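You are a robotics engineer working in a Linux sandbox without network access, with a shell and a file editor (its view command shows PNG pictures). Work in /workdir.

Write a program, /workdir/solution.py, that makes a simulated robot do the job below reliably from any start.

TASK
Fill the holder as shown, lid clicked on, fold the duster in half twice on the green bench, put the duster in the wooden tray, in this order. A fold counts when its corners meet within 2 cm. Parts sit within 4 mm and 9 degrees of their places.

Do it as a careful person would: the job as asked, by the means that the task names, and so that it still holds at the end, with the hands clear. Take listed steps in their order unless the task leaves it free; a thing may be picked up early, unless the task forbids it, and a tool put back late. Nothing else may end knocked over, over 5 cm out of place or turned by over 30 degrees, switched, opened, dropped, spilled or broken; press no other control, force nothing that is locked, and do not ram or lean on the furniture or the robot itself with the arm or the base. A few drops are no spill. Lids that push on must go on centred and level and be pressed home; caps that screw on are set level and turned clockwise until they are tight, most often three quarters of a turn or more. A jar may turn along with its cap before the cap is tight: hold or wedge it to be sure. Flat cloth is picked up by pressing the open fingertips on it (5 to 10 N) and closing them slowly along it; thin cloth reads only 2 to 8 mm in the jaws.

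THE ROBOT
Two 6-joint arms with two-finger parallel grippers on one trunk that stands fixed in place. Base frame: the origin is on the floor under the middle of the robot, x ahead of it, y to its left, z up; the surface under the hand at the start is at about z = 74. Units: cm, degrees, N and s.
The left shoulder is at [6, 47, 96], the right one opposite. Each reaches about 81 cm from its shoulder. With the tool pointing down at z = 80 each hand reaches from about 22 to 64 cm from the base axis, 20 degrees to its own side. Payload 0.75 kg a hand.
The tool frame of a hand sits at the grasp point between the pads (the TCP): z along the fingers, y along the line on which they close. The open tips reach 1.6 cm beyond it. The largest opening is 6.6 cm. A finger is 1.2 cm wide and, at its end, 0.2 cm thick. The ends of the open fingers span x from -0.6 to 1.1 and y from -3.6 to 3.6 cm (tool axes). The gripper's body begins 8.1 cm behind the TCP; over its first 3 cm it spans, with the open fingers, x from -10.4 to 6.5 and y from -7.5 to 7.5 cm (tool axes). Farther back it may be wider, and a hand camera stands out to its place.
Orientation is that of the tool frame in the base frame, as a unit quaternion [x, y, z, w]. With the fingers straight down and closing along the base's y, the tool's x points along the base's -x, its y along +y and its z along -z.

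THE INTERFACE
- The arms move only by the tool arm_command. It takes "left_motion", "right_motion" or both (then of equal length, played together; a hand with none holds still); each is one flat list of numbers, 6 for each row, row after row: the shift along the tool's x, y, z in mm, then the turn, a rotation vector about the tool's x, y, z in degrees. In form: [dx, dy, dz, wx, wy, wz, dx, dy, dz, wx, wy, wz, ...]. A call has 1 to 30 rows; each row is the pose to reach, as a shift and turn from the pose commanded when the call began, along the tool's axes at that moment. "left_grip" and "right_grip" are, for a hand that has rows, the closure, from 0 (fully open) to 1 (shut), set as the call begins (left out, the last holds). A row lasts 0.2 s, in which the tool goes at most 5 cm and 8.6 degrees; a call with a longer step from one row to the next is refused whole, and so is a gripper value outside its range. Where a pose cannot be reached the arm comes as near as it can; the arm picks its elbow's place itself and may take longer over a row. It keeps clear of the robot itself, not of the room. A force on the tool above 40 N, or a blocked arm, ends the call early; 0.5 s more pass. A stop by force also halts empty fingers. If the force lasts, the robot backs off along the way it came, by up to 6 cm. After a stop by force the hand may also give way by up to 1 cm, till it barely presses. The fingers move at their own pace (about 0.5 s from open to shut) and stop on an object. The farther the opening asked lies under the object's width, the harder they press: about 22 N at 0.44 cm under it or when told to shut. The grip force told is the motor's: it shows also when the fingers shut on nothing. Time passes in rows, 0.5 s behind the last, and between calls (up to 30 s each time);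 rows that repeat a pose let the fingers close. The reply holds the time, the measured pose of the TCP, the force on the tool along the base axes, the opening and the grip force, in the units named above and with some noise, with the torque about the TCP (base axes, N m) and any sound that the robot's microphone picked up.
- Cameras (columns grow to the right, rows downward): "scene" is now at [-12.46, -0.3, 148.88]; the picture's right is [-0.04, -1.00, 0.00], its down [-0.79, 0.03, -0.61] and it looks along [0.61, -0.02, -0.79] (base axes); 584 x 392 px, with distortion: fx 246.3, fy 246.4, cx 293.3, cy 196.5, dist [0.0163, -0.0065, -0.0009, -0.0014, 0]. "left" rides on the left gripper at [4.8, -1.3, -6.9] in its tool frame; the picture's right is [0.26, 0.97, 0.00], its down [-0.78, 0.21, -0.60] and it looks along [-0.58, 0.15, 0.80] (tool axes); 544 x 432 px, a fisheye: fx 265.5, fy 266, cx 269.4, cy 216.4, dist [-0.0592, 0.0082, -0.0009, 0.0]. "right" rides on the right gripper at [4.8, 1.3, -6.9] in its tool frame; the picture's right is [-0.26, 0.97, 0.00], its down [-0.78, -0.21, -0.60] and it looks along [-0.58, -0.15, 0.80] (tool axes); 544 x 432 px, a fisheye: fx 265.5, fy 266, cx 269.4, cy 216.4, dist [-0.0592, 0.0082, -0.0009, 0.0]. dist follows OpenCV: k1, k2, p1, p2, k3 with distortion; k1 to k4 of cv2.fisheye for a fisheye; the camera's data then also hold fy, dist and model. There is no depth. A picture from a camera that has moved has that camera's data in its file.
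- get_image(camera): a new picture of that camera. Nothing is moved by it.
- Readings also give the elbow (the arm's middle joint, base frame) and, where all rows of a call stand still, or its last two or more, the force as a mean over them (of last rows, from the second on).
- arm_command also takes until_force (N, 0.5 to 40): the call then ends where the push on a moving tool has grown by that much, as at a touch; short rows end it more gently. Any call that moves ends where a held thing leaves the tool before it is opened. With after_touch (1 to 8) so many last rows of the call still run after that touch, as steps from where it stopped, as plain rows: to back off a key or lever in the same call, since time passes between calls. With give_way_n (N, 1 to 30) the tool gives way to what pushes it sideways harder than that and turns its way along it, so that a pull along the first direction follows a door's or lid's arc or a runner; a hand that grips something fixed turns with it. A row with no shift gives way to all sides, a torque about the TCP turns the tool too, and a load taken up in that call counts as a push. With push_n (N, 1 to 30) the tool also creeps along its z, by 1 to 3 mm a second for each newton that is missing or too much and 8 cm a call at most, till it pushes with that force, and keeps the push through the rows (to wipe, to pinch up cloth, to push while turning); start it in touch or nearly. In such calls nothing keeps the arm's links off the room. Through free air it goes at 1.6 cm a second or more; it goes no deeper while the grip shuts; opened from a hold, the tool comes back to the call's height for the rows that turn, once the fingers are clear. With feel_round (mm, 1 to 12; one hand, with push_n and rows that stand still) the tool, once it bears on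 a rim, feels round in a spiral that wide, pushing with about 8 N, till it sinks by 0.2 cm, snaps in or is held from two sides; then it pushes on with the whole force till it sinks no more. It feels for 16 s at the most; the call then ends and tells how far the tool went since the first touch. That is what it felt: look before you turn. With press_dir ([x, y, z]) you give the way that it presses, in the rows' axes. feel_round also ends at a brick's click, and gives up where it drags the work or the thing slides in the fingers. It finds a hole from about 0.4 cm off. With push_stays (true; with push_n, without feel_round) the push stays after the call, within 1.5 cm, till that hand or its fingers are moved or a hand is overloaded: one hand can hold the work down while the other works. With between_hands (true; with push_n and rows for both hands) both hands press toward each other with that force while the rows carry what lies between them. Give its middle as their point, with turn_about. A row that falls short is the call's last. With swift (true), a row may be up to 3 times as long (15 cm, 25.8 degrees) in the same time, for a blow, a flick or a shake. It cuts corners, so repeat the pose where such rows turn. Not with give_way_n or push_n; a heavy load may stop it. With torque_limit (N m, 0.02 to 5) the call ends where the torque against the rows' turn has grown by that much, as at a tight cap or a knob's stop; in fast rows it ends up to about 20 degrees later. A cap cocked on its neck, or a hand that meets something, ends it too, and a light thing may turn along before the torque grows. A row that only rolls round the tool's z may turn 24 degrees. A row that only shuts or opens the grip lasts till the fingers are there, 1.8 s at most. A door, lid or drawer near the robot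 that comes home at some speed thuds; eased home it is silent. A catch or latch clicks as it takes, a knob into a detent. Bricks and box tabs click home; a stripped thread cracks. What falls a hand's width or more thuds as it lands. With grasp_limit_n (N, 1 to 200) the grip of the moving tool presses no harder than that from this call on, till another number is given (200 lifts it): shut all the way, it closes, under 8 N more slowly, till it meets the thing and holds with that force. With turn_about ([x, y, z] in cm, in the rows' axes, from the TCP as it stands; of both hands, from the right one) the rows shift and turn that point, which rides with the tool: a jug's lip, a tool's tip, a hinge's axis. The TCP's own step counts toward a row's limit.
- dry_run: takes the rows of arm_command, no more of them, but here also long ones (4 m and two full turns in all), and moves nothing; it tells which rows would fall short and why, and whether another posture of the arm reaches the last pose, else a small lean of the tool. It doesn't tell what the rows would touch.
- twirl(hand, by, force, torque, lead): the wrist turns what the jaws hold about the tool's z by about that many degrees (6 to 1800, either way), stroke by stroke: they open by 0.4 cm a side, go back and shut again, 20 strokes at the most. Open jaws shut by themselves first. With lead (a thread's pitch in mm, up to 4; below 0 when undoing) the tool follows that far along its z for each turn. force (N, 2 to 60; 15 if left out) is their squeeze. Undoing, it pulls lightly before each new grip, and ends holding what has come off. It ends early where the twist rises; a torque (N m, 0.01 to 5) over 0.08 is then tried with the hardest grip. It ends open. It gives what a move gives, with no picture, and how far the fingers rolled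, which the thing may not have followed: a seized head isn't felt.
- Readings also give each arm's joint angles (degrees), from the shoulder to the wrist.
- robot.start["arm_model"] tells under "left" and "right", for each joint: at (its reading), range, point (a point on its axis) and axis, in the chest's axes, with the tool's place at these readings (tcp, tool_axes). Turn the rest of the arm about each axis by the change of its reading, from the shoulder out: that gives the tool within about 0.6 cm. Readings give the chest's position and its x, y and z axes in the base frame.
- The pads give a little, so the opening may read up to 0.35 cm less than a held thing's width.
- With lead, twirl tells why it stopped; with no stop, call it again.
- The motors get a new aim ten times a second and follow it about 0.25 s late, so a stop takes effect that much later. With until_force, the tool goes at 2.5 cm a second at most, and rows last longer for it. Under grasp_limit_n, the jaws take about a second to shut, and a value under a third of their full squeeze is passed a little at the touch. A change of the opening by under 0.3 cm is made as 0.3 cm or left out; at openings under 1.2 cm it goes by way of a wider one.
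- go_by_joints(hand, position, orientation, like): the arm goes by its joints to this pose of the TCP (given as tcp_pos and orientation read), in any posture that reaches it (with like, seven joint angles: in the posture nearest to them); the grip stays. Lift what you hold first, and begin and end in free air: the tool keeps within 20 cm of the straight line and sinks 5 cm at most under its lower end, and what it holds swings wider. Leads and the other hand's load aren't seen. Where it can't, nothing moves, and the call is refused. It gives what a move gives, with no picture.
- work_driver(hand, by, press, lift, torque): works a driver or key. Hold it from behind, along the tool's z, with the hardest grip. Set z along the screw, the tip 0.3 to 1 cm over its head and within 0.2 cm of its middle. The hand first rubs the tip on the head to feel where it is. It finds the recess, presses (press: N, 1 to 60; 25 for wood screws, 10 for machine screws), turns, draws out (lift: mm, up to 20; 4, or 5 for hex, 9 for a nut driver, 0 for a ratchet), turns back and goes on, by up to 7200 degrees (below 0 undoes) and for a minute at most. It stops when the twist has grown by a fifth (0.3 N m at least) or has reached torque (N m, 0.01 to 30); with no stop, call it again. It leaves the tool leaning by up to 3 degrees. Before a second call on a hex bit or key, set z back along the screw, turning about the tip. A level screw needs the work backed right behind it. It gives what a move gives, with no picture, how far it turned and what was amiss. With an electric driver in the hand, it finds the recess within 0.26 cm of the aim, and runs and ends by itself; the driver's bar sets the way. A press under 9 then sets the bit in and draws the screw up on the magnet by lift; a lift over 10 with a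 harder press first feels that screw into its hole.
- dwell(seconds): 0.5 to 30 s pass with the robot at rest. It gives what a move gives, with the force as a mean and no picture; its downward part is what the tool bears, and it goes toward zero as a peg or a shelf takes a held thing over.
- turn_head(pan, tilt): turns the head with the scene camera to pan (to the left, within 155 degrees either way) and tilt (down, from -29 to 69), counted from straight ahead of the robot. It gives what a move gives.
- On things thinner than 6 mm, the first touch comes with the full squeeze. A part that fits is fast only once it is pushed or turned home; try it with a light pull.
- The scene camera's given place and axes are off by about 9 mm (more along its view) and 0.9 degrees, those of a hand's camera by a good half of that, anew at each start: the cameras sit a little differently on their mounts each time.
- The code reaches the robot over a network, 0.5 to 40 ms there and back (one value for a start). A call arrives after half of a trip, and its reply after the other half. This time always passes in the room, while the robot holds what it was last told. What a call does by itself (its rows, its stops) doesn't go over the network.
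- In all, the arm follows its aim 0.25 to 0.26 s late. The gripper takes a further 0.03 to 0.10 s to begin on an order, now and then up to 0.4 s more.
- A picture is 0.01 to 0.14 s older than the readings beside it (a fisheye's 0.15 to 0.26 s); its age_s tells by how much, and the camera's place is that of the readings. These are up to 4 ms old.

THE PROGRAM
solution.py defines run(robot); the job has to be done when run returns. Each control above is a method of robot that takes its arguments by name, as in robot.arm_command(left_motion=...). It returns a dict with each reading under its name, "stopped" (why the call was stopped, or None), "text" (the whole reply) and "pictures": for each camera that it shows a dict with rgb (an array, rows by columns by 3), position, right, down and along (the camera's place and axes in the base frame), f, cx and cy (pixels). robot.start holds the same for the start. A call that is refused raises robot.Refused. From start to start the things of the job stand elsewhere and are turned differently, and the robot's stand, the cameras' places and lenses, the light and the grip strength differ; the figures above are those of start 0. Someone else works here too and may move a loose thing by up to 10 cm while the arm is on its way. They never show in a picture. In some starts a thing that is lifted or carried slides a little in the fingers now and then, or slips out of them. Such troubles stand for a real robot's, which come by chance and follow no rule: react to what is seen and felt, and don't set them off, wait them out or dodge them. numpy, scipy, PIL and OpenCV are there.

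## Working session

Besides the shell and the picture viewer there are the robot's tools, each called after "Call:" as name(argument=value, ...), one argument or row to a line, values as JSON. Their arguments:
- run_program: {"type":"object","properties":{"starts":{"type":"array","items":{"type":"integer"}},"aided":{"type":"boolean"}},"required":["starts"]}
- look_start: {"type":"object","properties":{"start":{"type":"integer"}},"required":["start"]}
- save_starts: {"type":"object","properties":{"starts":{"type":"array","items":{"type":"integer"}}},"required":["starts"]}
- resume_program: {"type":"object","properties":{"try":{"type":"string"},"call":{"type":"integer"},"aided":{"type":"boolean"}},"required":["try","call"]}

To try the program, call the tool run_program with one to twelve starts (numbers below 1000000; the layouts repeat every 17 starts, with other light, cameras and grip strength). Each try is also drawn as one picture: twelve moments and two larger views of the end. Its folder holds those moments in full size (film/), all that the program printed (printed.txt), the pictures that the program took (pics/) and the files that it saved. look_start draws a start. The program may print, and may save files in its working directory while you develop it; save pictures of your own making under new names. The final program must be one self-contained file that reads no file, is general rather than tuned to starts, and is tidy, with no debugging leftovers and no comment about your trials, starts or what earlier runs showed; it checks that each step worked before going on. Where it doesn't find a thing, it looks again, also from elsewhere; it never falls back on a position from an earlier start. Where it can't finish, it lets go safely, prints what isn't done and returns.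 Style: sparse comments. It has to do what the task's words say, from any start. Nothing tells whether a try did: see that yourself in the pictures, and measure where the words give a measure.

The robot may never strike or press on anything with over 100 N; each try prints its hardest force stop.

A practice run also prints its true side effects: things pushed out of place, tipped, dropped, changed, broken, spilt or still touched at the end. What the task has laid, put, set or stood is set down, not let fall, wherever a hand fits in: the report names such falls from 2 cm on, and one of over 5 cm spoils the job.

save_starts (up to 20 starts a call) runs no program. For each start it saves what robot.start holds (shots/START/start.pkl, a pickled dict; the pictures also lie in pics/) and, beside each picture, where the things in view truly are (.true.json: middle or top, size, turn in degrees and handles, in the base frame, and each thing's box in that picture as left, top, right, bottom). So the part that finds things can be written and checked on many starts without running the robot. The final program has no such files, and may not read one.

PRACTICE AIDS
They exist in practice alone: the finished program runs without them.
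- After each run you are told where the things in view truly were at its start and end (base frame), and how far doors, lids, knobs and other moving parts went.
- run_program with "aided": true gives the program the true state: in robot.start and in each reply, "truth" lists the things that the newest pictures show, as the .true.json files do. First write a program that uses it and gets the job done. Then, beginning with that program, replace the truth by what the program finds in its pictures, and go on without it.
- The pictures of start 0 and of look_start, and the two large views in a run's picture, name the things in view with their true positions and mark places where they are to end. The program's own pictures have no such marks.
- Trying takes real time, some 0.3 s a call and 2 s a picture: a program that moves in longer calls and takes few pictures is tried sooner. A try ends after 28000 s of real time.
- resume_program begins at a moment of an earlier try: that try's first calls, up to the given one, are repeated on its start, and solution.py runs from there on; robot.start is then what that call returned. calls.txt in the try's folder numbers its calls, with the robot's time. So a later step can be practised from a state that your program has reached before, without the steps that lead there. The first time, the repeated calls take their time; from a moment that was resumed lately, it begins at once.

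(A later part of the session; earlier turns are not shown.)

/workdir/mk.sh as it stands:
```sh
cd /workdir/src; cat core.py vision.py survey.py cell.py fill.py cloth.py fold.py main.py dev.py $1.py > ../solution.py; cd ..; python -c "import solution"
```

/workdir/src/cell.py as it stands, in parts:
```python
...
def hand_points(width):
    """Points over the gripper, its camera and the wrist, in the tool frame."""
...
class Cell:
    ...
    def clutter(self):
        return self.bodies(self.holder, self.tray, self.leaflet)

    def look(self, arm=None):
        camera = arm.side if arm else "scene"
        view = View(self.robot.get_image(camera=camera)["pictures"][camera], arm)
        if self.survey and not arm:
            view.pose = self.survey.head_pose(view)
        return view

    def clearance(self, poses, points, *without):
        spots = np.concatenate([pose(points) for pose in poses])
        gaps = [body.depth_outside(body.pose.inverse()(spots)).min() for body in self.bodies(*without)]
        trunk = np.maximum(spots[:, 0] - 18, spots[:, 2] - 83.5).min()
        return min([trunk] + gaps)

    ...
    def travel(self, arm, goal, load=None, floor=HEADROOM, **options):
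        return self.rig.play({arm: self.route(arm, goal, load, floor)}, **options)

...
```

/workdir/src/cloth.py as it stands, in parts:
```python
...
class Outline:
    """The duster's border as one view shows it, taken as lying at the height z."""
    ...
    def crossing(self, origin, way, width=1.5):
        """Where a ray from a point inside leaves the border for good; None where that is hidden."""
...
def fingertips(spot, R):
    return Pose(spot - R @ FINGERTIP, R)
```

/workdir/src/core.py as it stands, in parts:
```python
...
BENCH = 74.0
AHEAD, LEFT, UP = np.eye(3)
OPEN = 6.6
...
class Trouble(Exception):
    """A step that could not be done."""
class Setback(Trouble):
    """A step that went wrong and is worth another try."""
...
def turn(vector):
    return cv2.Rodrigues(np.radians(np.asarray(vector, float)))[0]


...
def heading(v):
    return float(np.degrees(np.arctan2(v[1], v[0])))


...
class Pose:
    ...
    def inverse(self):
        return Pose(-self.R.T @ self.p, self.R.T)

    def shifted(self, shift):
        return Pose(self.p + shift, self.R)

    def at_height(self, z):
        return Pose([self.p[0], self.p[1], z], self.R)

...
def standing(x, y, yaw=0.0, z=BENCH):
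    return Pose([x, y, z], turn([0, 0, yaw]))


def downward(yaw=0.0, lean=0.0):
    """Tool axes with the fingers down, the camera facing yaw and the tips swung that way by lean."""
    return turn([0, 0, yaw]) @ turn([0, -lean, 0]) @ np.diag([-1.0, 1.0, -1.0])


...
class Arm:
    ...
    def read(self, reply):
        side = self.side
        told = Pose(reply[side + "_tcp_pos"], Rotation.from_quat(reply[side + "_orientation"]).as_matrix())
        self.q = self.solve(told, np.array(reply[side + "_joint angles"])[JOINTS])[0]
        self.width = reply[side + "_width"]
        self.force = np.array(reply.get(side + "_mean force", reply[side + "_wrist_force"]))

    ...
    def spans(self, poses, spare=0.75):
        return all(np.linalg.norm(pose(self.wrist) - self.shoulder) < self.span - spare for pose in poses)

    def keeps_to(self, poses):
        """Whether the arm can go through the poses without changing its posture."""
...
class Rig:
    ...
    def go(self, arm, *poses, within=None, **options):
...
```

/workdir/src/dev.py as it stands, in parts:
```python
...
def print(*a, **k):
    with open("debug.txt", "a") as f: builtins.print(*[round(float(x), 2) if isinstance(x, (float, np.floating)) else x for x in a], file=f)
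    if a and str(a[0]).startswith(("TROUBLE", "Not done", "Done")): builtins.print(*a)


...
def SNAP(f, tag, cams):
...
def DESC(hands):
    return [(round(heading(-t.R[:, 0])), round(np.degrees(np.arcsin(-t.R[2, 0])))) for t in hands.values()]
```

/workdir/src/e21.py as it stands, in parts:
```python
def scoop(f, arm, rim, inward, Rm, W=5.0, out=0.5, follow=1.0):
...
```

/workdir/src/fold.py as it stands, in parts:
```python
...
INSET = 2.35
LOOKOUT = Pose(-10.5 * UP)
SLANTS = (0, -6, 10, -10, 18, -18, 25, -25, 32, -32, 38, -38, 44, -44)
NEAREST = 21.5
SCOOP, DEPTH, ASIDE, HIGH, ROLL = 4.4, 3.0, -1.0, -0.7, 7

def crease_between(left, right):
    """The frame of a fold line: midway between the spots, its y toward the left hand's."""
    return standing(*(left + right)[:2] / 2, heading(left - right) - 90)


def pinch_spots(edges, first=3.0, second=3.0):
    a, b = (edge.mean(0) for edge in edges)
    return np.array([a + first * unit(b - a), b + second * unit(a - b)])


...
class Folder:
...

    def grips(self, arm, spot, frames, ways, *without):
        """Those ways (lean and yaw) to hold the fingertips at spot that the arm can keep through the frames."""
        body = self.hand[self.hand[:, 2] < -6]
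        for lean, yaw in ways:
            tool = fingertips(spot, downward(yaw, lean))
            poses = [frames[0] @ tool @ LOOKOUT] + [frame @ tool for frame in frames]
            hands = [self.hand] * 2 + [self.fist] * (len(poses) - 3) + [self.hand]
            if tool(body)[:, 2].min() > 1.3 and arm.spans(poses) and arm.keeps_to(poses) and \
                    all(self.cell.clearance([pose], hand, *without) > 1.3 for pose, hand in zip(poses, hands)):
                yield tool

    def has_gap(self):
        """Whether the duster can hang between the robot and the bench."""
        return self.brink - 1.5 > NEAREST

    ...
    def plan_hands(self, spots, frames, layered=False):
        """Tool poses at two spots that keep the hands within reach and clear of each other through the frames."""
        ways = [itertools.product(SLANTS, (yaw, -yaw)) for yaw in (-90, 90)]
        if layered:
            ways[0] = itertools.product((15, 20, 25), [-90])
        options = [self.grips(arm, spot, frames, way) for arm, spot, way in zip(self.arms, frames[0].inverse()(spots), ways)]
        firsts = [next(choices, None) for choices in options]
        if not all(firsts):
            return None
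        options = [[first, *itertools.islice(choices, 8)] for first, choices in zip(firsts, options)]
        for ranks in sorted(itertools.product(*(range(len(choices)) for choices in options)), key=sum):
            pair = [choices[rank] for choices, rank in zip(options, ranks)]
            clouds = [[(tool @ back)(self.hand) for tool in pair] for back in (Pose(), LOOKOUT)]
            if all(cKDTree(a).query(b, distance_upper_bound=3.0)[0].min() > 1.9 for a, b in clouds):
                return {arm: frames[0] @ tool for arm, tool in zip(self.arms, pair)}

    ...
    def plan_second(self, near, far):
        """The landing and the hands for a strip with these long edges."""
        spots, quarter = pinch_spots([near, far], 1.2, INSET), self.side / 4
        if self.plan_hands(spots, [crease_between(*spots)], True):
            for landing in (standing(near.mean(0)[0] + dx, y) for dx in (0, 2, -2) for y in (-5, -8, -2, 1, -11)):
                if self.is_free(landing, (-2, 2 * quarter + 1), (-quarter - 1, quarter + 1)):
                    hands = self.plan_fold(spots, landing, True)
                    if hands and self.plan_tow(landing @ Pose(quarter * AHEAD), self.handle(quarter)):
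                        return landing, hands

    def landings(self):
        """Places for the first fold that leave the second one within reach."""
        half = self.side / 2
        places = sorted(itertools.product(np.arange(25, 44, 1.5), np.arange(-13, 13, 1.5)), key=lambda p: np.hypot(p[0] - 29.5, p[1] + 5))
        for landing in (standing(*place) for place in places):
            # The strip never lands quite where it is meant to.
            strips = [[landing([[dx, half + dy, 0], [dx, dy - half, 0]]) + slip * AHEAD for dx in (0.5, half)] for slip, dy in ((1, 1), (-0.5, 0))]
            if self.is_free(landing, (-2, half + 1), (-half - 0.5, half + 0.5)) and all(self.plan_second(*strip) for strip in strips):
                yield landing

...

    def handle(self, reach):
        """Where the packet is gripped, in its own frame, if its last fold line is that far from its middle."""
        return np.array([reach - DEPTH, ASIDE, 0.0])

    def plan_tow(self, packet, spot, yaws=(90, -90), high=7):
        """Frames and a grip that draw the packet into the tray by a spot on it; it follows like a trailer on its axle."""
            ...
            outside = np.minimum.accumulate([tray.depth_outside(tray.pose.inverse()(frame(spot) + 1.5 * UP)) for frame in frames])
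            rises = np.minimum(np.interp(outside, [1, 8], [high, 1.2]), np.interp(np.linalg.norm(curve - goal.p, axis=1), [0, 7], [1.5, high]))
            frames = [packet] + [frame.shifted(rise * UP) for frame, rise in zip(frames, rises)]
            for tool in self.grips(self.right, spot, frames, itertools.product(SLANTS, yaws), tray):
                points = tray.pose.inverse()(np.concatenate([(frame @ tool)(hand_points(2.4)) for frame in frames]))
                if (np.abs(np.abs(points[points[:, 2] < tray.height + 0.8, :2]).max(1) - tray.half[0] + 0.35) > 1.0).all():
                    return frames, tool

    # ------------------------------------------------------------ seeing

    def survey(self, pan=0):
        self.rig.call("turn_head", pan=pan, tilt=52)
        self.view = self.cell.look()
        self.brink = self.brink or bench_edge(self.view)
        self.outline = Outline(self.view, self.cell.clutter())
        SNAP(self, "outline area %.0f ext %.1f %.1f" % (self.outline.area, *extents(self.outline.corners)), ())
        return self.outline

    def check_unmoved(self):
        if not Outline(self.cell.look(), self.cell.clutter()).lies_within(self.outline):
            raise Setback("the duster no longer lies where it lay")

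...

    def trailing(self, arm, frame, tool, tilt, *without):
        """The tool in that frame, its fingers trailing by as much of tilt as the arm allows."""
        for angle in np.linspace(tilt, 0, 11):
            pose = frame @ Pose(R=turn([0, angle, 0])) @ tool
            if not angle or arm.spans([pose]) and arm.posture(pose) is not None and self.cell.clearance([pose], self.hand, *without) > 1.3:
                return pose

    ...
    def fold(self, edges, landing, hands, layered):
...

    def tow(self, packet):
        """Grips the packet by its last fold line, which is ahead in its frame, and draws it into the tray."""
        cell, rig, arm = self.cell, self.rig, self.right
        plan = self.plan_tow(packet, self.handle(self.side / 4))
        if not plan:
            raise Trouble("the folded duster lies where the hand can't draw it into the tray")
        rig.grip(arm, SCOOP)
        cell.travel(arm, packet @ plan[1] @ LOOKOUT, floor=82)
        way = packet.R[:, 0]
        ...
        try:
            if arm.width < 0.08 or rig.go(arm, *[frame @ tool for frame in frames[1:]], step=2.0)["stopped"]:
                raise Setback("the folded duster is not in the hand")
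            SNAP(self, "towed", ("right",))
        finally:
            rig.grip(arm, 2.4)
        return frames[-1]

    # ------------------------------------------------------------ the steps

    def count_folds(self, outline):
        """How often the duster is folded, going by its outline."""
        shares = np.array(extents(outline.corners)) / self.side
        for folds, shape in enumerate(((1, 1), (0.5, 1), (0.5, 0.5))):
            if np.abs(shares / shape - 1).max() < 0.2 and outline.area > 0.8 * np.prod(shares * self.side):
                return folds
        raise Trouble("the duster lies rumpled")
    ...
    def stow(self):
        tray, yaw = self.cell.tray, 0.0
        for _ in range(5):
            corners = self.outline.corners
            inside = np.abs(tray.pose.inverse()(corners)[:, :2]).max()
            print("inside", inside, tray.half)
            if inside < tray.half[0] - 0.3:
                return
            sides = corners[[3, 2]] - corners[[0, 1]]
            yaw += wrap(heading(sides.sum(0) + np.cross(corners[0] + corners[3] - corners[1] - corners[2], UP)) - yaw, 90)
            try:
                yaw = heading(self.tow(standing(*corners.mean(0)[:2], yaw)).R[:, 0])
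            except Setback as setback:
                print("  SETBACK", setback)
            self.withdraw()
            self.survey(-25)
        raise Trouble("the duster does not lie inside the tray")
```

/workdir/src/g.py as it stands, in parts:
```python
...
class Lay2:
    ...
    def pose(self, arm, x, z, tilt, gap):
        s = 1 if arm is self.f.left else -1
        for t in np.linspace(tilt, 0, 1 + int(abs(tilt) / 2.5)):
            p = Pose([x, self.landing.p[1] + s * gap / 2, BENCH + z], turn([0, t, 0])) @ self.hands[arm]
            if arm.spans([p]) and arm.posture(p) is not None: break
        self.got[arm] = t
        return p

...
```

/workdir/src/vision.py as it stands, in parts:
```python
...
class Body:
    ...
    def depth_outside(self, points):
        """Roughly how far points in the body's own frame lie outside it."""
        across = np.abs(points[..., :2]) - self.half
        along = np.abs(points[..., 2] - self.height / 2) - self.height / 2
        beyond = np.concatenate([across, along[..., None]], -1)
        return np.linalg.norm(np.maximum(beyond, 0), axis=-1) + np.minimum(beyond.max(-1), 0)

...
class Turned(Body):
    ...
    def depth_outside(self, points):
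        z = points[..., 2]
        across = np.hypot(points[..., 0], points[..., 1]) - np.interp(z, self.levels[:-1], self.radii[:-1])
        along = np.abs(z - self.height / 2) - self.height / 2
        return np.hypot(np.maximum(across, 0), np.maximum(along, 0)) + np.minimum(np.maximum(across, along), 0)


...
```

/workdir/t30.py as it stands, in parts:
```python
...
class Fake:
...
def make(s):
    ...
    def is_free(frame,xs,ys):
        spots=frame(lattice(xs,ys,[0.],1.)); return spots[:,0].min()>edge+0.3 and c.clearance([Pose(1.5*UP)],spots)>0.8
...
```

```bash
cd /workdir; cat src/main.py src/dev.py src/t_all.py src/t_fold.py src/x.py src/x3.py src/x4.py mx.sh ma.sh s2.sh sum.sh last.sh; cat src/survey.py
```

```text
# ---------------------------------------------------------------- the job

# Where a hand looks from: x, y and z from the landmark, yaw and lean.
RIGHT_AT_TRAY = [(-4, 0, 26, 0, -10), (-4, 10, 22, -40, 0), (-4, -10, 22, 40, 0), (0, 4, 20, -90, 0), (-16, 0, 16, 0, 15), (-4, 18, 16, -80, 20)]
RIGHT_AT_HOLDER = [(-8, -24, 16, 80, 25), (-16, -20, 18, 50, 25)]
LEFT_AT_HOLDER = OVERVIEW + [(-2, -4, 17, 80, 0), (-4, 4, 17, -60, 0)]
LEFT_AT_TRAY = [(-8, 30, 18, -80, 25)]


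def prepare(cell):
    rig = cell.rig
    cell.take_stock()
    cell.calibrate(rig.right, (cell.tray, RIGHT_AT_TRAY), (cell.holder, RIGHT_AT_HOLDER))
    cell.park(rig.right)
    return cell.calibrate(rig.left, (cell.holder, LEFT_AT_HOLDER), (cell.tray, LEFT_AT_TRAY))[:len(LEFT_AT_HOLDER)]


# ---- development only
import pickle, time
STATE = ''
np.set_printoptions(precision=2, suppress=True, linewidth=200)


class Spy:
    def __init__(self, robot):
        self._r = robot; self.start = robot.start; self.Refused = robot.Refused
        self.state = None; self.log = []; self.truth = {}; self.n = 0; self.note(robot.start)

    def note(self, r):
        for t in r.get("truth") or []:
            self.truth[t["name"] + ("_top" if "top" in t else "")] = t

    def __getattr__(self, name):
        def f(**kw):
            r = getattr(self._r, name)(**kw); self.n += 1
            self.note(r)
            self.log.append((name, kw, {k: v for k, v in r.items() if k != "text"}))
            extra = {k: v for k, v in r.items() if v is not None and not k.startswith(("stops so far", "stopped in", "left_", "right_", "chest", "head", "left j", "right j")) and k not in ("t", "text", "truth", "pictures", "taken")}
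            if extra: print("   #%d" % self.n, str(extra).replace("the force on the tool changed by as much as was asked", "touch").split("; the commanded")[0].replace("{'stopped': ", ""), extra.get("heard", ""))
            return r
        return f

    def save(self):
        pickle.dump(dict(start=self.start, log=self.log, state=self.state), open("log.pkl", "wb"))


import builtins
def print(*a, **k):
    with open("debug.txt", "a") as f: builtins.print(*[round(float(x), 2) if isinstance(x, (float, np.floating)) else x for x in a], file=f)
    if a and str(a[0]).startswith(("TROUBLE", "Not done", "Done")): builtins.print(*a)


NAMES = {'tin': 'polish tin', 'lid': 'red lid', 'bottle': 'lemon oil bottle', 'brush': 'round wax brush', 'pale stick': 'pale filler stick', 'dark stick': 'dark filler stick'}


def DEV(f, part):
    T = f.cell.robot.truth
    if NAMES[part.name] not in T or "green bench_top" not in T: return "#%d" % f.cell.robot.n
    t = T[NAMES[part.name]]; b = T["green bench_top"]["top"]
    x, y, _ = Holder.sockets.get(part.name, Holder.sockets["tin"])
    return "#%d true %s tilt %s" % (f.cell.robot.n, np.array(t["centre"]) - [b[0] - 10 + x, b[1] + 34 + y, 74 + part.height / 2], t.get("tilt"))


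def dump_state(cell, name="state.pkl"):
    P = lambda p: None if p is None else (p.p, p.R)
    r = cell.rig.call("dwell", seconds=0.5)
    pickle.dump(dict(start=cell.robot.state["start"] if cell.robot.state else cell.robot.start, t=r["t"], key=r["left_tcp_pos"] + r["right_tcp_pos"], n=cell.robot.n, x=cell.survey.x,
                     arms=[(a.offsets, P(a.eye), a.lag) for a in cell.rig.arms],
                     bodies=[P(b.pose) for b in (cell.holder, cell.tray, cell.leaflet, *cell.parts)]), open(name, "wb"))
    print("state", name, cell.robot.n)


def load_state(spy, S=None):
    import glob
    now = spy.start
    if S is None and STATE: S = pickle.load(open("/workdir/states/%s.pkl" % STATE, "rb"))
    if S is None:
        all = [pickle.load(open(f, "rb")) for f in glob.glob("/workdir/states/*.pkl")]
        S = min(all, key=lambda S: abs(S["t"] - now["t"]) + np.abs(np.array(S["key"]) - (now["left_tcp_pos"] + now["right_tcp_pos"])).sum())
    spy.start = S["start"]; spy.state = S
    cell = Cell(spy)
    cell.survey = Survey(cell.rig.arms); cell.survey.x = S["x"]
    for a, (o, e, lag) in zip(cell.rig.arms, S["arms"]):
        a.offsets, a.eye, a.lag = o, Pose(*e), lag
        a.read(now)
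    for b, p in zip((cell.holder, cell.tray, cell.leaflet, *cell.parts), S["bodies"]):
        b.pose = p and Pose(*p)
    spy.start = now
    return cell


def SNAP(f, tag, cams):
    spy = f.cell.robot
    if "duster" not in spy.truth: return print(spy.n, tag, 'w', f.left.width, f.right.width)
    if not tag.startswith("outline"):
        for c in cams or ("scene",): spy.get_image(camera=c)
    d = spy.truth["duster"]; C = np.array(d["own_corners"]); D = np.linalg.norm(C[:, None] - C, axis=2); Q = C - C[3]
    S = lambda v: ' '.join('%.1f' % a for a in v).replace('-0.0', '0').replace('0.0', '0')
    w = ('w', f.left.width, f.right.width) if tag[:3] in 'pin han gri' else ()
    if D.max() > 20:
        return print(spy.n, tag, 'c3', S(C[3][:2]), 'c0', S(Q[0, :2]), 'c1-2', S((C[1] - C[2])[:2]), 'c2', S(Q[2, :2]), *w)
    if tag != 'hanging': Q = Q @ turn([0, 0, 0 if C[3, 1] > -8 else heading(C.mean(0) - d['centre']) - 135])
    print(spy.n, tag, 'c3', S(C[3][:2]), 'x', S(Q[:3, 0]), 'y', S(Q[:3, 1]), *(('z', S(Q[:3, 2])) if np.abs(Q[:, 2]).max() > 0.45 else ()), 'ALL %.1f' % D.max(), *w)


def DESC(hands):
    return [(round(heading(-t.R[:, 0])), round(np.degrees(np.arcsin(-t.R[2, 0])))) for t in hands.values()]


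def run(robot):
    spy = Spy(robot); t0 = time.time()
    try:
        cell = Cell(spy)
        views = prepare(cell)
        try: Filler(cell).fill(views)
        except Trouble as e: print("TROUBLE", e)
        cell.park(cell.rig.left)
        dump_state(cell, 'filled.pkl'); print('time', time.time() - t0)
        f = Folder(cell)
        f.fold_first(); dump_state(cell, 'f1.pkl')
        f.fold_second(); dump_state(cell, 'f2.pkl')
        f.stow()
    except Trouble as e:
        print("TROUBLE", e)
    finally:
        print('time', time.time() - t0)
        spy.save()


def run(robot):
    spy = Spy(robot); t0 = time.time()
    try:
        cell = Cell(spy)
        views = prepare(cell)
        cell.park(cell.rig.left)
        dump_state(cell, 'filled.pkl')
        f = Folder(cell)
        f.fold_twice(); dump_state(cell, 'f2.pkl')
        f.stow()
    except Trouble as e:
        print("TROUBLE", e)
    finally:
        print('time', time.time() - t0)
        spy.save()


def run(robot):
    spy = Spy(robot); t0 = time.time()
    try:
        cell = load_state(spy)
        f = Folder(cell); f.side = 34.3
        exp(f)
    except Trouble as e:
        print("TROUBLE", e)
    finally:
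        spy.save()

HIGHT, RELEASE = 7, True

def exp(f):
    cell, rig, L, R = f.cell, f.rig, f.left, f.right
    cell.look(); SNAP(f, 'laid', ())
    cr = crease_between(L.pose(FINGERTIP), R.pose(FINGERTIP)).at_height(BENCH)
    tip = R.pose(FINGERTIP)
    rig.grip(L, 3.3); rig.go(L, L.pose.shifted(4 * UP), L.pose.shifted(10 * UP + 7 * LEFT)); cell.park(L)
    SNAP(f, 'left off', ('right',))
    low = R.pose.shifted(1.2 * cr.R[:, 0] + (BENCH + 1.0 - tip[2]) * UP)
    rig.go(R, low, step=1.0, within=0.2)
    SNAP(f, 'low', ('right',))
    if RELEASE:
        rig.grip(R, 5.0); rig.go(R, low.shifted(5 * UP)); rig.call('dwell', seconds=1)
        SNAP(f, 'open', ('right',))
        rig.go(R, low.shifted(-0.4 * UP), step=1.0, within=0.2)
        SNAP(f, 'down', ('right',))
        rig.grip(R, 0, grasp_limit_n=30)
        SNAP(f, 'gripped', ('right',))
    spot = np.array([7.8, -6.2, 0])
    packet = standing(*(R.pose(FINGERTIP) - cr.R @ spot)[:2], heading(cr.R[:, 0]))
    frames, tool = f.plan_tow(packet, spot, (-90,), HIGHT)
    for a, b in ((1, 10), (10, 18), (18, 26)):
        rig.go(R, *[frame @ tool for frame in frames[a:b]], step=2.0)
        SNAP(f, 'tow %s' % (R.pose(FINGERTIP) - BENCH * UP).round(0), ('right',))
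    rig.grip(R, 2.4); f.withdraw(); f.survey(-25)
    print('inside', np.abs(cell.tray.pose.inverse()(f.outline.corners)[:, :2]).max(), heading(frames[-1].R[:, 0]))

def corner_grip(f, out, tilt, depth, wide, along=2.4, high=7, low=0.1):
    cell, rig, R = f.cell, f.rig, f.right
    c = f.survey().corners
    packet = standing(*c.mean(0)[:2], 0)
    way = turn([0, 0, out]) @ AHEAD
    axes = turn([0, 0, out]) @ turn([0, tilt, 0]) @ downward(90)
    rig.grip(R, wide)
    cell.travel(R, fingertips(c[2] + ((-0.5, 1, 0) if out > -60 else (-along, 0, 0)), turn([0, 0, out]) @ downward(90)) @ LOOKOUT, floor=82)
    o = Outline(cell.look(R), cell.clutter(), BENCH + 1.1)
    y = o.crossing(c[2] + (-max(along, 3), 4, 0), -LEFT)[1]; x = o.crossing(np.array([c[2][0] - 4, y + 3, BENCH]), AHEAD)
    x = c[2][0] if x is None else x[0]
    P = np.array([x, y, BENCH]) + {0: (0, along, 0), -90: (-along, 0, 0), -45: (-0.5, 0.5, 0)}[out]
    print('corner', c[2], x, y)
    t = np.radians(tilt)
    at = lambda w: fingertips(P - depth * way + low * UP + w / 2 * (np.cos(t) * way + np.sin(t) * UP), axes)
    rig.go(R, at(wide).shifted(3 * UP)); rig.go(R, at(wide), step=1.0, within=0.15)
    SNAP(f, 'down %s' % R.force, ('right',))
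    for w in np.linspace(wide, 1.4, 5)[1:]:
        rig.go(R, at(w), right_grip=1 - w / OPEN)
    rig.grip(R, 0, grasp_limit_n=30)
    SNAP(f, 'gripped', ('right',))
    spot = packet.inverse()(P - depth * way)
    frames, _ = f.plan_tow(packet, spot, (out + 90,), high)
    tool = fingertips(0 * UP, downward(90))
    for a, b in ((1, 10), (10, 18), (18, 26)):
        rig.go(R, *[f.trailing(R, frame @ Pose(spot, turn([0, 0, out])), tool, tilt * min(1, (25.5 - i) / 5), cell.tray) for i, frame in list(enumerate(frames))[a:b]], step=2.0)
        SNAP(f, 'tow w %.2f' % R.width, ('right',))
    rig.grip(R, 2.4); f.withdraw(); f.survey(-25)
    print('inside', np.abs(cell.tray.pose.inverse()(f.outline.corners)[:, :2]).max(), heading(frames[-1].R[:, 0]))

def exp(f):
    corner_grip(f, *ARGS)
cd /workdir/src; cat core.py vision.py survey.py cell.py fill.py cloth.py fold.py main.py dev.py x.py $1.py | sed "s/^STATE = ''/STATE = '$2'/" > ../solution.py; cd ..; python -c "import solution"
cd /workdir; (cat src/$1.py; echo "ARGS = $3") > src/x_.py; sh mx.sh x_ $2
for d in /workdir/runs/$1_*; do echo "== ${d##*/} $(grep '^plan \[(' $d/debug.txt | cut -c6-) $(grep band $d/debug.txt | cut -c7-)"; grep -E "TROUBLE|SETBACK| c3 " $d/debug.txt | grep -v "${X:-xxx}" | sed 's/ c3 [^x]*x/ x/; s/-0\.0/0/g; s/0\.0 /0 /g' | cut -c1-130; done
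for d in /workdir/runs/$1*; do echo "== $d"; awk '/^time/{f=1} f||/SETBACK|TROUBLE/' $d/debug.txt | grep -v "${X:-bear\|ends\|^landings\|outline\|^time\|^corner}" | sed 's/\.0\b//g' | cut -c1-${W:-150}; done
cd /workdir; d=$(ls -d runs/* | tail -1); cut -c1-${W:-200} $d/debug.txt; [ -n "$1" ] && python show.py $d "$@"; true


# ---------------------------------------------------------------- calibration

def find_eye(view):
    """Sets where the hand camera really sits, from the outline of the open fingers."""
    arm, fingers = view.arm, Fingers(view.width)
    tool = view.pose @ arm.mount.inverse()
    fits = [Fit(fingers, [view], tool.shifted(tool.R @ (x, y, z)), [0.6] * 3 + [0.3] * 3, (25, 15, 8, 4, 2, 2), pivot=arm.mount.p)
            for x in (-0.6, 0.6) for y in (-0.3, 0.3) for z in (-0.9, 0, 0.9)]
    best = max(fits, key=lambda fit: fit.support)
    best = Fit(fingers, [view], tool, [0.5] * 3 + [0.3] * 3, (2, 2), pivot=arm.mount.p, start=best.pose)
    if best.support > 0.6:
        arm.eye = best.pose.inverse() @ view.pose
    view.refresh()
    return best.support > 0.6


class Sighting:
    """A landmark's pose as one view shows it, with the weight that this deserves."""

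    def __init__(self, view, body, fit):
        self.view, self.body = view, body
        self.axes = view.pose.R
        self.camera = fit.pose.inverse() @ view.pose
        self.seen = fit.pose
        play = np.square([0.12] * 3 + [0.15] * 3 if view.arm else [0.03] * 6)
        self.whiten = np.linalg.cholesky(np.linalg.inv(np.linalg.inv(fit.information + 1e-3 * np.eye(6)) + np.diag(play))).T

    def misfit(self, camera, landmark):
        shown, told = self.seen @ self.camera, self.seen @ landmark.inverse() @ camera
        return self.whiten @ np.r_[told.p - shown.p, turn_of(told.R @ shown.R.T)]


class Survey:
    """Finds the joint offsets and camera errors that make all sightings of the landmarks agree."""

    def __init__(self, arms):
        self.arms = arms
        self.sightings = []
        self.eyes = {arm: arm.eye for arm in arms}
        self.x = np.zeros(12 * len(arms) + 6)
        self.spread = np.r_[np.tile([3, 1.5, 1.5, 4, 2, 4] + [0.1] * 3 + [0.2] * 3, len(arms)), [1.0] * 3 + [0.8] * 3]

    def head_pose(self, view, x=None):
        x = self.x if x is None else x
        return view.told @ Pose().nudged(x[-6:])

    def sight(self, view, body, others=(), rough=False):
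        """Adds a sighting of a landmark; with rough, the view may be off by several degrees."""
        guesses = [body.pose]
        if rough:
            found = search_near(body, [view], body.pose, 6, 1.0, range(-12, 13, 4), others)[1]
            guesses = [search_near(body, [view], found, 1, 0.33, (-2, 0, 2), others)[1]]
        spread = [1.5] * 3 + [4.0] * 3 if view.arm else [1.0] * 6
        fits = [Fit(body, [view], guess, spread, reaches, others, guess.inverse()(view.pose.p))
                for guess in guesses for reaches in ((12, 8, 6, 4, 2.5, 2), (5, 4, 3, 2.5, 2))]
        fit = max(fits, key=lambda fit: fit.support)
        if fit.support < 0.55 or fit.expected < 60:
            return None
        self.sightings.append(Sighting(view, body, fit))
        return fit

    def solve(self):
        bodies = list({sighting.body.name: sighting.body for sighting in self.sightings}.values())
        count = len(self.x)

        def unpack(x):
            hands = {arm: (x[12 * i:12 * i + 6], self.eyes[arm].nudged(x[12 * i + 6:12 * i + 12]))
                     for i, arm in enumerate(self.arms)}
            return hands, {body: standing(*row) for body, row in zip(bodies, x[count:].reshape(-1, 3))}

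        def misfits(x):
            hands, places = unpack(x)
            rows = [x[:count] / self.spread]
            for sighting in self.sightings:
                view = sighting.view
                if view.arm:
                    offsets, eye = hands[view.arm]
                    camera = view.arm.forward(view.q + offsets) @ eye
                else:
                    camera = self.head_pose(view, x[:count])
                rows.append(sighting.misfit(camera, places[sighting.body]))
            return np.concatenate(rows)

        x = np.r_[self.x, np.ravel([[*body.pose.p[:2], heading(body.pose.R[:, 0])] for body in bodies])]
        for scale in (30, 8, 3, 3):
            now = misfits(x)
            J = np.array([(misfits(x + 1e-3 * e) - now) / 1e-3 for e in np.eye(len(x))]).T
            step = np.zeros(len(x))
            for _ in range(6):
                self.sizes = np.linalg.norm((now + J @ step)[count:].reshape(-1, 6), axis=1)
                weights = np.r_[np.ones(count), np.repeat(1 / (1 + (self.sizes / scale) ** 2), 6)]
                step = -np.linalg.solve(J.T @ (J * weights[:, None]), J.T @ (weights * now))
            x = x + step
        self.x = x[:count]
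        hands, places = unpack(x)
        for arm in self.arms:
            arm.offsets, arm.eye = hands[arm]
        for body in bodies:
            body.pose = places[body]
```

```bash
cd /workdir; cp src/fold.py src/fold_083.py; cat t30.py; python - <<'EOF'
import re
s = open('src/fold.py').read()
s = s.replace("SCOOP, DEPTH, ASIDE, HIGH, ROLL = 4.4, 3.0, -1.0, -0.7, 7", "SCOOP, BITE = 5.0, 1.8\nTILTS = (32, 26, 20)\nHIGH = 7")
a = s.index("    def grips(self"); b = s.index("    def has_gap")
s = s[:a] + '''    def workable(self, arm, tools, frames, *without):
        """Those of the tool poses, given in the frames, that the arm can keep through all of them."""
        body = self.hand[self.hand[:, 2] < -6]
        for tool in tools:
            poses = [frames[0] @ tool @ LOOKOUT] + [frame @ tool for frame in frames]
            hands = [self.hand] * 2 + [self.fist] * (len(poses) - 3) + [self.hand]
            if tool(body)[:, 2].min() > 1.3 and arm.spans(poses) and arm.keeps_to(poses) and \\
                    all(self.cell.clearance([pose], hand, *without) > 1.3 for pose, hand in zip(poses, hands)):
                yield tool

''' + s[b:]
s = s.replace('''        ways = [itertools.product(SLANTS, (yaw, -yaw)) for yaw in (-90, 90)]
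        if layered:
            ways[0] = itertools.product((15, 20, 25), [-90])
        options = [self.grips(arm, spot, frames, way) for arm, spot, way in zip(self.arms, frames[0].inverse()(spots), ways)]
''', '''        axes = [[downward(side * yaw, lean) for lean in SLANTS for side in (1, -1)] for yaw in (-90, 90)]
        if layered:
            axes[0] = [downward(-90, lean) for lean in (25, 20)]
        options = [self.workable(arm, [fingertips(spot, R) for R in choices], frames)
                   for arm, spot, choices in zip(self.arms, frames[0].inverse()(spots), axes)]
''')
s = s.replace("if hands and self.plan_tow(landing @ Pose(quarter * AHEAD), self.handle(quarter)):", "if hands and self.plan_tow(landing @ standing(quarter, 0, -90, 0), quarter):")
a = s.index("    def handle(self"); b = s.index("    # ------------------------------------------------------------ seeing")
s = s[:a] + '''    def plan_tow(self, packet, reach):
        """Frames and a grip that draw the packet into the tray by its side at reach; it follows like a trailer."""
        tray, spot = self.cell.tray, (reach - BITE) * AHEAD
        axle = Pose(-0.2 * self.side * AHEAD)
        start, t = packet @ axle, np.linspace(0, 1, 25)[:, None]
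        goals = [tray.pose @ standing(0, 0, yaw, 0) @ Pose(-0.8 * AHEAD) @ axle for yaw in range(0, 360, 90)]
        course = tray.pose.p - packet.p if np.linalg.norm(tray.pose.p - packet.p) > 12 else packet.R[:, 0]
        for goal in sorted(goals, key=lambda goal: -goal.R[:, 0] @ course)[:2]:
            bend = min(8.0, 0.3 * np.linalg.norm(goal.p - start.p))
            knots = np.array([start.p, start.p + bend * start.R[:, 0], goal.p - bend * goal.R[:, 0], goal.p])
            curve = np.hstack([(1 - t) ** 3, 3 * t * (1 - t) ** 2, 3 * t * t * (1 - t), t ** 3]) @ knots
            ways = np.hstack([(1 - t) ** 2, 2 * t * (1 - t), t * t]) @ np.diff(knots, axis=0)
            frames = [standing(*p[:2], heading(way)) @ axle.inverse() for p, way in zip(curve, ways)]
            outside = np.minimum.accumulate([tray.depth_outside(tray.pose.inverse()(frame(spot) + 1.5 * UP)) for frame in frames])
            rises = np.minimum(np.interp(outside, [1, 8], [HIGH, 1.2]), np.interp(np.linalg.norm(curve - goal.p, axis=1), [0, 7], [1.5, HIGH]))
            frames = [packet] + [frame.shifted(rise * UP) for frame, rise in zip(frames, rises)]
            tools = [fingertips(spot, turn([0, tilt, 0]) @ downward(yaw, lean)) for tilt in TILTS for lean in SLANTS[:7] for yaw in (90, -90)]
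            for tool in self.workable(self.right, tools, frames, tray):
                points = tray.pose.inverse()(np.concatenate([(frame @ tool)(hand_points(2.4)) for frame in frames]))
                if (np.abs(np.abs(points[points[:, 2] < tray.height + 0.6, :2]).max(1) - tray.half[0] + 0.35) > 1.0).all():
                    return frames, tool

''' + s[b:]
s = s.replace("def trailing(self, arm, frame, tool, tilt, *without):", "def trailing(self, arm, frame, tool, tilt):").replace("self.cell.clearance([pose], self.hand, *without) > 1.3:\n                return pose", "self.cell.clearance([pose], self.hand) > 1.3:\n                return pose")
a = s.index("    def tow(self"); b = s.index("    # ------------------------------------------------------------ the steps")
s = s[:a] + '''    def scoop(self, spot, way, R):
        """Slides one finger in under the packet's side while the other comes straight down, so that no layer is dragged."""
        rig, arm = self.rig, self.right
        across = R[:, 1] * np.sign(R[:, 1] @ way) * (1, 1, -1)
        grips = {width: fingertips(spot + 0.1 * UP + width / 2 * across, R) for width in np.linspace(SCOOP, 1.4, 5)}
        rig.go(arm, grips[SCOOP].shifted(3 * UP))
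        self.check_unmoved()
        rig.go(arm, grips.pop(SCOOP), step=1.0, within=0.15)
        for width, grip in grips.items():
            rig.go(arm, grip, right_grip=1 - width / OPEN)
        rig.grip(arm, 0, grasp_limit_n=30)

    def tow(self, packet):
        """Grips the packet by the side that is ahead in its frame, and draws it into the tray."""
        cell, rig, arm, way = self.cell, self.rig, self.right, packet.R[:, 0]
        plan = self.plan_tow(packet, self.side / 4)
        if not plan:
            raise Trouble("the folded duster lies where the hand can't draw it into the tray")
        rig.grip(arm, SCOOP)
        cell.travel(arm, packet @ plan[1] @ LOOKOUT, floor=82)
        rim = Outline(cell.look(arm), cell.clutter(), packet.p[2] + 0.5).crossing(packet.at_height(BENCH).p, way)
        if rim is None:
            raise Setback("the duster's fold is not to be seen")
        reach = packet.inverse()(rim)[0]
        frames, tool = self.plan_tow(packet, reach) or plan
        print("tow", packet.p, reach, DESC({arm: packet @ tool}), np.degrees(np.arcsin(tool.R[2, 1])), heading(frames[-1].R[:, 0]))
        self.scoop(packet((reach - BITE) * AHEAD), way, packet.R @ tool.R)
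        SNAP(self, "gripped", ("right",))
        try:
            if arm.width < 0.08 or rig.go(arm, *[frame @ tool for frame in frames[1:]], step=2.0)["stopped"]:
                raise Setback("the folded duster is not in the hand")
            SNAP(self, "towed", ("right",))
        finally:
            rig.grip(arm, 2.4)
            with suppress(NoWay):
                rig.go(arm, arm.pose.shifted(1.5 * frames[-1].R[:, 0]) @ Pose(-3 * UP), step=1.0)
        return frames[-1]

''' + s[b:]
s = s.replace("tray, yaw = self.cell.tray, 0.0", "tray, yaw = self.cell.tray, -90.0")
open('src/fold.py', 'w').write(s)
EOF
sed -i 's/f.fold_first(); dump_state(cell, .f1.pkl.)/f.fold_twice()/; s/f.fold_second(); dump_state/dump_state/' src/t_all.py; sh mk.sh t_fold
```

```text
import pickle,numpy as np,json,glob,time,sys
import solution
from solution import *
from builtins import print
solution.print=lambda *a,**k:None
class Fake:
    def __init__(s,st): s.start=st
def make(s):
    st=pickle.load(open(f'shots/{s}/start.pkl','rb'))
    T=json.load(open(glob.glob(f'shots/{s}/pics/*scene*.true.json')[0])); T=T.get('things',T) if isinstance(T,dict) else T
    D={t['name']:t for t in T}; c=Cell(Fake(st)); b=[t['top'] for t in T if t['name']=='green bench'][0]
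    v=View(st['pictures']['scene'])
    c.holder.pose=standing(b[0]-10,b[1]+34)
    t=D['wooden tray']; c.tray.pose=standing(*(t.get('centre') or t['top'])[:2],t['yaw'])
    for p in c.parts:
        x,y,_=Holder.sockets.get(p.name,Holder.sockets['tin']); p.pose=c.holder.pose@Pose([x,y,1 if p.name!='lid' else 4.2])
    f=Folder(c); f.view=v; f.side=34.3; edge=c.holder.pose.p[0]-31; f.brink=max(edge,21.75)
    def is_free(frame,xs,ys):
        spots=frame(lattice(xs,ys,[0.],1.)); return spots[:,0].min()>edge+0.3 and c.clearance([Pose(1.5*UP)],spots)>0.8
    f.is_free=is_free
    C=np.array(D['duster']['own_corners']); C[:,2]=74
    return f,c,C
if __name__=='__main__':
  for s in ([int(a) for a in sys.argv[1:]] or range(17)):
    f,c,C=make(s); t0=time.time()
    try:
        sh,l,h=f.plan_first(C); half=17.15; t1=time.time()
        l2,h2=f.plan_second(*(l([[dx,half,0],[dx,-half,0]]) for dx in (0.5,half)))
        q=8.57; fr,tool=f.plan_tow(l2@Pose(q*AHEAD),f.handle(q))
        print(s,c.holder.pose.p[:2],c.tray.pose.p[:2],'shift',sh[:2],'land',l.p[:2],DESC(h),'|',l2.p[:2],DESC(h2),'tow',DESC({0:tool}),round(heading(fr[-1].R[:,0])),'%.0fs'%(t1-t0))
    except Trouble as e: print(s,c.holder.pose.p[:2],e,'%.0fs'%(time.time()-t0))
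```

```bash
cd /workdir; sed -i 's/f.plan_tow(l2@Pose(q\*AHEAD),f.handle(q))/f.plan_tow(l2@standing(q,0,-90,0),q)/; s/DESC({0:tool})/DESC({0:fr[0]@tool}),round(np.degrees(np.arcsin(tool.R[2,1])))/' t30.py; (timeout 560 python t30.py 0 1 2 3 4 5 6 7 > /tmp/a.txt &  timeout 560 python t30.py 8 9 10 11 12 13 14 15 16 > /tmp/b.txt; wait); cat /tmp/a.txt /tmp/b.txt
```

```text
0 [55. 31.] the duster lies where the hands can't fold it 2s
1 [60. 26.] [ 57.9 -45.8] shift [0. 0.] land [32.5 -8.5] [(91, -10), (91, 0)] | [33. -5.] [(0, 25), (0, 0)] tow [(0, 0)] 26 -88 3s
2 [60. 26.] [ 47.2 -46.2] shift [-3.  0.] land [32.5 -8.5] [(-89, 18), (91, 0)] | [33. -5.] [(0, 25), (0, 0)] tow [(0, 0)] 32 -80 3s
3 [50. 36.] [ 47.4 -35.8] shift [0. 0.] land [28. -4.] [(-84, 0), (96, 0)] | [28.5 -5. ] [(0, 25), (0, 0)] tow [(0, 0)] 32 -75 3s
4 [55. 31.] [ 55.1 -39.1] shift [0. 0.] land [29.5 -5.5] [(-92, 0), (88, 0)] | [30. -5.] [(0, 25), (0, 0)] tow [(0, 0)] 32 -94 2s
5 [60. 16.] [ 45.8 -51.6] shift [0. 0.] land [32.5 -8.5] [(-91, 38), (89, 0)] | [33. -5.] [(0, 25), (0, 0)] tow [(0, 0)] 32 -97 2s
6 [55. 31.] [ 52.8 -41.4] shift [0. 0.] land [29.5 -5.5] [(-93, 0), (87, 0)] | [30. -5.] [(0, 25), (0, 0)] tow [(0, 0)] 32 -63 2s
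7 [55. 21.] [ 41.  -50.3] shift [0. 0.] land [29.5 -5.5] [(84, -6), (84, 0)] | [30. -5.] [(0, 25), (0, 0)] tow [(0, 0)] 32 -83 2s
8 [55. 31.] [ 55.9 -43.3] shift [0. 0.] land [29.5 -5.5] [(-91, 0), (89, 0)] | [30. -5.] [(0, 25), (0, 0)] tow [(0, 0)] 26 -63 3s
9 [55. 31.] [ 55.9 -44.2] shift [0. 0.] land [29.5 -5.5] [(-86, 0), (94, 0)] | [30. -5.] [(0, 25), (0, 0)] tow [(0, 0)] 32 -75 2s
10 [55. 21.] [ 47.5 -51.8] shift [0. 0.] land [29.5 -5.5] [(86, -6), (86, 0)] | [30. -5.] [(0, 25), (0, 0)] tow [(0, 0)] 32 -89 2s
11 [55. 36.] [ 51.3 -38. ] shift [0. 0.] land [29.5 -5.5] [(-91, 0), (89, 0)] | [30. -5.] [(0, 25), (0, 0)] tow [(0, 0)] 32 -67 2s
12 [50. 31.] [ 51.3 -44.4] shift [0. 0.] land [29.5 -5.5] [(-92, 0), (88, 0)] | [30. -5.] [(0, 25), (0, 0)] tow [(0, 0)] 32 -96 2s
13 [55. 41.] the duster lies where the hands can't fold it 2s
14 [55. 31.] [ 44.2 -36.3] shift [0. 0.] land [28. -4.] [(-91, 0), (89, 0)] | [28.5 -5. ] [(0, 25), (0, 0)] tow [(0, 0)] 32 -78 3s
15 [60. 26.] [ 56.8 -42.1] shift [0. 0.] land [32.5 -8.5] [(88, -6), (88, 0)] | [33. -5.] [(0, 25), (0, 0)] tow [(0, 0)] 32 -72 2s
16 [55. 26.] [ 50.7 -43.2] shift [0. 0.] land [29.5 -5.5] [(-90, 0), (90, 0)] | [30. -5.] [(0, 25), (0, 0)] tow [(0, 0)] 32 -99 2s
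```

```bash
cd /workdir; cat > t52.py <<'EOF'
from t30 import *
for s in (0, 13, 1, 8):
    f, c, C = make(s); print(s, c.tray.pose.p, heading(c.tray.pose.R[:, 0]), C[:, :2].round(0).tolist())
    for x, y in ((30, -5), (33, -5), (30, -11)):
        p = f.plan_tow(standing(x + 8.57, y, -90), 8.57)
        print(x, y, p and (DESC({0: p[0][0] @ p[1]}), np.degrees(np.arcsin(p[1].R[2, 1])), heading(p[0][-1].R[:, 0])))
EOF
python t52.py
```

```text
0 [ 45.5 -36.4  74. ] -105.00000000000001 [[32.0, 14.0], [32.0, -20.0], [66.0, -21.0], [66.0, 13.0]]
30 -5 ([(0, 0)], np.float64(25.999999999999996), -105.00000000000001)
33 -5 ([(0, 0)], np.float64(25.999999999999996), -105.00000000000001)
30 -11 None
13 [ 48.6 -33.5  74. ] -78.0 [[27.0, 24.0], [25.0, -11.0], [59.0, -13.0], [61.0, 21.0]]
30 -5 ([(0, 0)], np.float64(25.999999999999996), -77.99999999999999)
33 -5 ([(0, 0)], np.float64(25.999999999999996), -77.99999999999999)
30 -11 None
1 [ 57.9 -45.8  74. ] -88.0 [[38.0, 13.0], [38.0, -22.0], [72.0, -22.0], [72.0, 13.0]]
30 -5 ([(-4, 9)], np.float64(25.999999999999996), -88.00000000000003)
33 -5 ([(0, 0)], np.float64(25.999999999999996), -88.00000000000003)
30 -11 ([(-4, 9)], np.float64(25.999999999999996), -88.00000000000003)
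8 [ 55.9 -43.3  74. ] -63.0 [[30.0, 13.0], [30.0, -21.0], [64.0, -22.0], [65.0, 12.0]]
30 -5 ([(0, 0)], np.float64(25.999999999999996), -63.0)
33 -5 ([(0, 0)], np.float64(25.999999999999996), -63.0)
30 -11 ([(0, 0)], np.float64(25.999999999999996), -63.0)
```

```bash
cd /workdir; cat > t52.py <<'EOF'
from t30 import *
for s in (0, 13):
    f, c, C = make(s)
    half = 17.15
    for x in (28, 29.5, 31, 32.5):
      for y in (-5.5, -4, -2.5, -1, 0.5):
        l = standing(x, y)
        r = [f.is_free(l, (-2, half + 1), (-half - 0.5, half + 0.5))]
        if r[0]:
            for slip, dy in ((1, 1), (-0.5, 0)):
                near, far = [l([[dx, half + dy, 0], [dx, dy - half, 0]]) + slip * AHEAD for dx in (0.5, half)]
                spots = pinch_spots([near, far], 1.2, INSET)
                h = f.plan_hands(spots, [crease_between(*spots)], True)
                r += [h and DESC(h), bool(f.plan_second(near, far))]
            print(s, x, y, r)
EOF
python t52.py
```

```text
0 28 -2.5 [np.True_, None, False, [(0, 25), (0, 0)], True]
0 28 -1 [np.True_, None, False, [(0, 25), (0, 0)], True]
0 28 0.5 [np.True_, None, False, None, False]
0 29.5 -2.5 [np.True_, None, False, [(0, 25), (0, 0)], True]
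0 29.5 -1 [np.True_, None, False, None, False]
0 29.5 0.5 [np.True_, None, False, None, False]
0 31 -2.5 [np.True_, None, False, None, False]
0 31 -1 [np.True_, None, False, None, False]
0 31 0.5 [np.True_, None, False, None, False]
0 32.5 -2.5 [np.True_, None, False, None, False]
0 32.5 -1 [np.True_, None, False, None, False]
0 32.5 0.5 [np.True_, None, False, None, False]
13 28 -2.5 [np.True_, None, False, [(0, 25), (0, 0)], True]
13 28 -1 [np.True_, None, False, [(0, 25), (0, 0)], True]
13 28 0.5 [np.True_, None, False, None, False]
13 29.5 -1 [np.True_, None, False, None, False]
13 29.5 0.5 [np.True_, None, False, None, False]
13 31 -1 [np.True_, None, False, None, False]
13 31 0.5 [np.True_, None, False, None, False]
13 32.5 -1 [np.True_, None, False, None, False]
13 32.5 0.5 [np.True_, None, False, None, False]
```

```bash
cd /workdir; cat > t52.py <<'EOF'
from t30 import *
f, c, C = make(0)
half = 17.15
for x in (28, 30, 32):
  for y in (-5, -2.5, 0, 2):
    spots = np.array([[x + 1.7, y, 74], [x + half - 2.35, y, 74]])
    fr = [crease_between(*spots)]
    loc = fr[0].inverse()(spots)
    L = [lean for lean in (15, 20, 25, 30) if list(f.workable(f.left, [fingertips(loc[0], downward(-90, lean))], fr))]
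    R = [(yaw, lean) for lean in SLANTS[:9] for yaw in (90, -90) if list(f.workable(f.right, [fingertips(loc[1], downward(yaw, lean))], fr))]
    print(x, y, L, R, f.plan_hands(spots, fr, True) is not None)
EOF
python t52.py
```

```text
28 -5 [15, 20, 25, 30] [(90, 0), (-90, 0), (90, -6), (-90, -6), (-90, 10), (90, -10), (-90, 18), (90, -18), (-90, 25), (90, -25), (-90, 32)] True
28 -2.5 [15, 20, 25, 30] [(90, 0), (-90, 0), (90, -6), (-90, 10), (90, -10), (-90, 18), (90, -18), (-90, 25), (90, -25), (-90, 32)] True
28 0 [15, 20, 25, 30] [(90, -6), (-90, 10), (90, -10), (-90, 18), (90, -18), (-90, 25), (90, -25), (-90, 32)] False
28 2 [15, 20, 25, 30] [(-90, 10), (90, -10), (-90, 18), (90, -18), (-90, 25), (90, -25), (-90, 32)] False
30 -5 [15, 20, 25, 30] [(90, 0), (-90, 0), (90, -6), (-90, 10), (90, -10), (-90, 18), (90, -18), (-90, 25), (90, -25), (-90, 32)] True
30 -2.5 [15, 20, 25, 30] [(90, 0), (90, -6), (-90, 10), (90, -10), (-90, 18), (90, -18), (-90, 25), (90, -25), (-90, 32)] False
30 0 [15, 20, 25, 30] [(90, -6), (-90, 10), (90, -10), (-90, 18), (90, -18), (-90, 25), (90, -25), (-90, 32)] False
30 2 [15, 20, 25, 30] [(-90, 18), (90, -18), (-90, 25), (90, -25), (-90, 32)] False
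32 -5 [15, 20, 25, 30] [(90, 0), (-90, 0), (90, -6), (-90, 10), (90, -10), (-90, 18), (90, -18), (-90, 25), (90, -25), (-90, 32)] True
32 -2.5 [15, 20, 25, 30] [(90, -6), (-90, 10), (90, -10), (-90, 18), (90, -18), (-90, 25), (90, -25), (-90, 32)] False
32 0 [15, 20, 25, 30] [(-90, 18), (90, -18), (-90, 25), (90, -25), (-90, 32)] False
32 2 [15, 20, 25, 30] [(-90, 25), (90, -25), (-90, 32)] False
```

```bash
cd /workdir; python - <<'EOF'
s = open('src/fold.py').read()
s = s.replace("SLANTS = (0, -6, 10, -10,", "SLANTS = (0, -6, 5, 10, -10,")
s = s.replace("for lean in (25, 20)]", "for lean in (25, 20, 15)]")
s = s.replace("for choices in options)), key=sum):", "for choices in options)), key=lambda r: (layered * r[0], sum(r))):")
s = s.replace('''        for landing in (standing(*place) for place in places):
            # The strip''', '''        for landing in (standing(*place) for place in places):
            # The strip''')
s = s.replace("SLANTS[:7]", "SLANTS[:9]")
open('src/fold.py', 'w').write(s)
EOF
sh mk.sh t_fold; python t30.py 0 13 3 14 12
```

```text
0 [55. 31.] [ 45.5 -36.4] shift [0. 0.] land [29.5 -2.5] [(-90, 0), (90, 0)] | [30. -5.] [(0, 25), (0, 0)] tow [(0, 0)] 26 -105 5s
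13 [55. 41.] [ 48.6 -33.5] shift [0. 0.] land [28.  -2.5] [(-93, 0), (87, 0)] | [28.5 -5. ] [(0, 25), (0, 0)] tow [(0, 0)] 26 -78 4s
3 [50. 36.] [ 47.4 -35.8] shift [0. 0.] land [29.5 -4. ] [(-84, 0), (96, 0)] | [30. -5.] [(0, 25), (0, 0)] tow [(0, 0)] 32 -75 2s
14 [55. 31.] [ 44.2 -36.3] shift [0. 0.] land [29.5 -4. ] [(-91, 0), (89, 0)] | [30. -5.] [(0, 25), (0, 0)] tow [(0, 0)] 32 -78 2s
12 [50. 31.] [ 51.3 -44.4] shift [0. 0.] land [29.5 -5.5] [(-92, 0), (88, 0)] | [30. -5.] [(0, 25), (0, 0)] tow [(0, 0)] 32 -96 2s
```

```bash
cd /workdir; cat > src/x5.py <<'EOF'

def exp(f):
    f.survey(); f.stow()
EOF
sh mx.sh x5 ""; ls runs | grep 068; ls states
```

```text
068_start14
068_start2
068_start3
068_start4
068_start8
068_start9
f14.pkl
f2.pkl
f3.pkl
f4.pkl
f8.pkl
f9.pkl
p14.pkl
p2.pkl
p3.pkl
p4.pkl
p8.pkl
p9.pkl
```

Call:
resume_program(
  try="068_start14",
  call=102,
  aided=true,
)

```text
start 14: the program ran to its end; ended at 375 s after 105 calls; force stops 0; side effects: none; picture: runs/084_start14/film.png
truly, at the start (base frame, cm): polish tin middle [42.9, 17.9, 76.1], turned -173.0 degrees; lemon oil bottle middle [39.8, 43.7, 78.7], turned 147.0 degrees; round wax brush middle [44.9, 34.7, 79.6], turned -68.0 degrees; pale filler stick middle [45.1, 24.0, 77.1], turned -115.0 degrees; dark filler stick middle [28.2, 32.2, 77.1], turned -125.0 degrees; red lid middle [37.4, 34.0, 74.6], turned -174.0 degrees; duster middle [47.0, -3.1, 74.0], its own corners [[29.7, 14.9, 74.1], [29.4, -19.5, 74.1], [63.5, -20.3, 74.1], [63.8, 14.0, 74.1]], 100% lying open; green bench top [65.0, -3.0, 74.0], turned -90.0 degrees; wooden tray top [44.2, -36.3, 74.5], turned -78.0 degrees
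truly, at the end (base frame, cm): polish tin middle [42.9, 17.9, 76.1], turned -173.0 degrees; lemon oil bottle middle [39.8, 43.7, 78.7], turned 147.0 degrees; round wax brush middle [44.9, 34.7, 79.6], turned -68.0 degrees; pale filler stick middle [45.1, 24.0, 77.1], turned -115.0 degrees; dark filler stick middle [28.2, 32.2, 77.1], turned -125.0 degrees; red lid middle [37.4, 34.0, 74.6], turned -174.0 degrees; duster middle [36.6, -5.5, 74.6], its own corners [[28.7, 3.3, 74.1], [28.3, 1.6, 74.4], [28.0, 1.6, 74.2], [28.3, 1.7, 74.2]], 27% lying open; green bench top [65.0, -3.0, 74.0], turned -90.0 degrees; wooden tray top [44.2, -36.3, 74.5], turned -78.0 degrees; wooden tray middle [44.2, -36.3, 75.5], turned -78.0 degrees
TROUBLE the duster does not lie inside the tray
```

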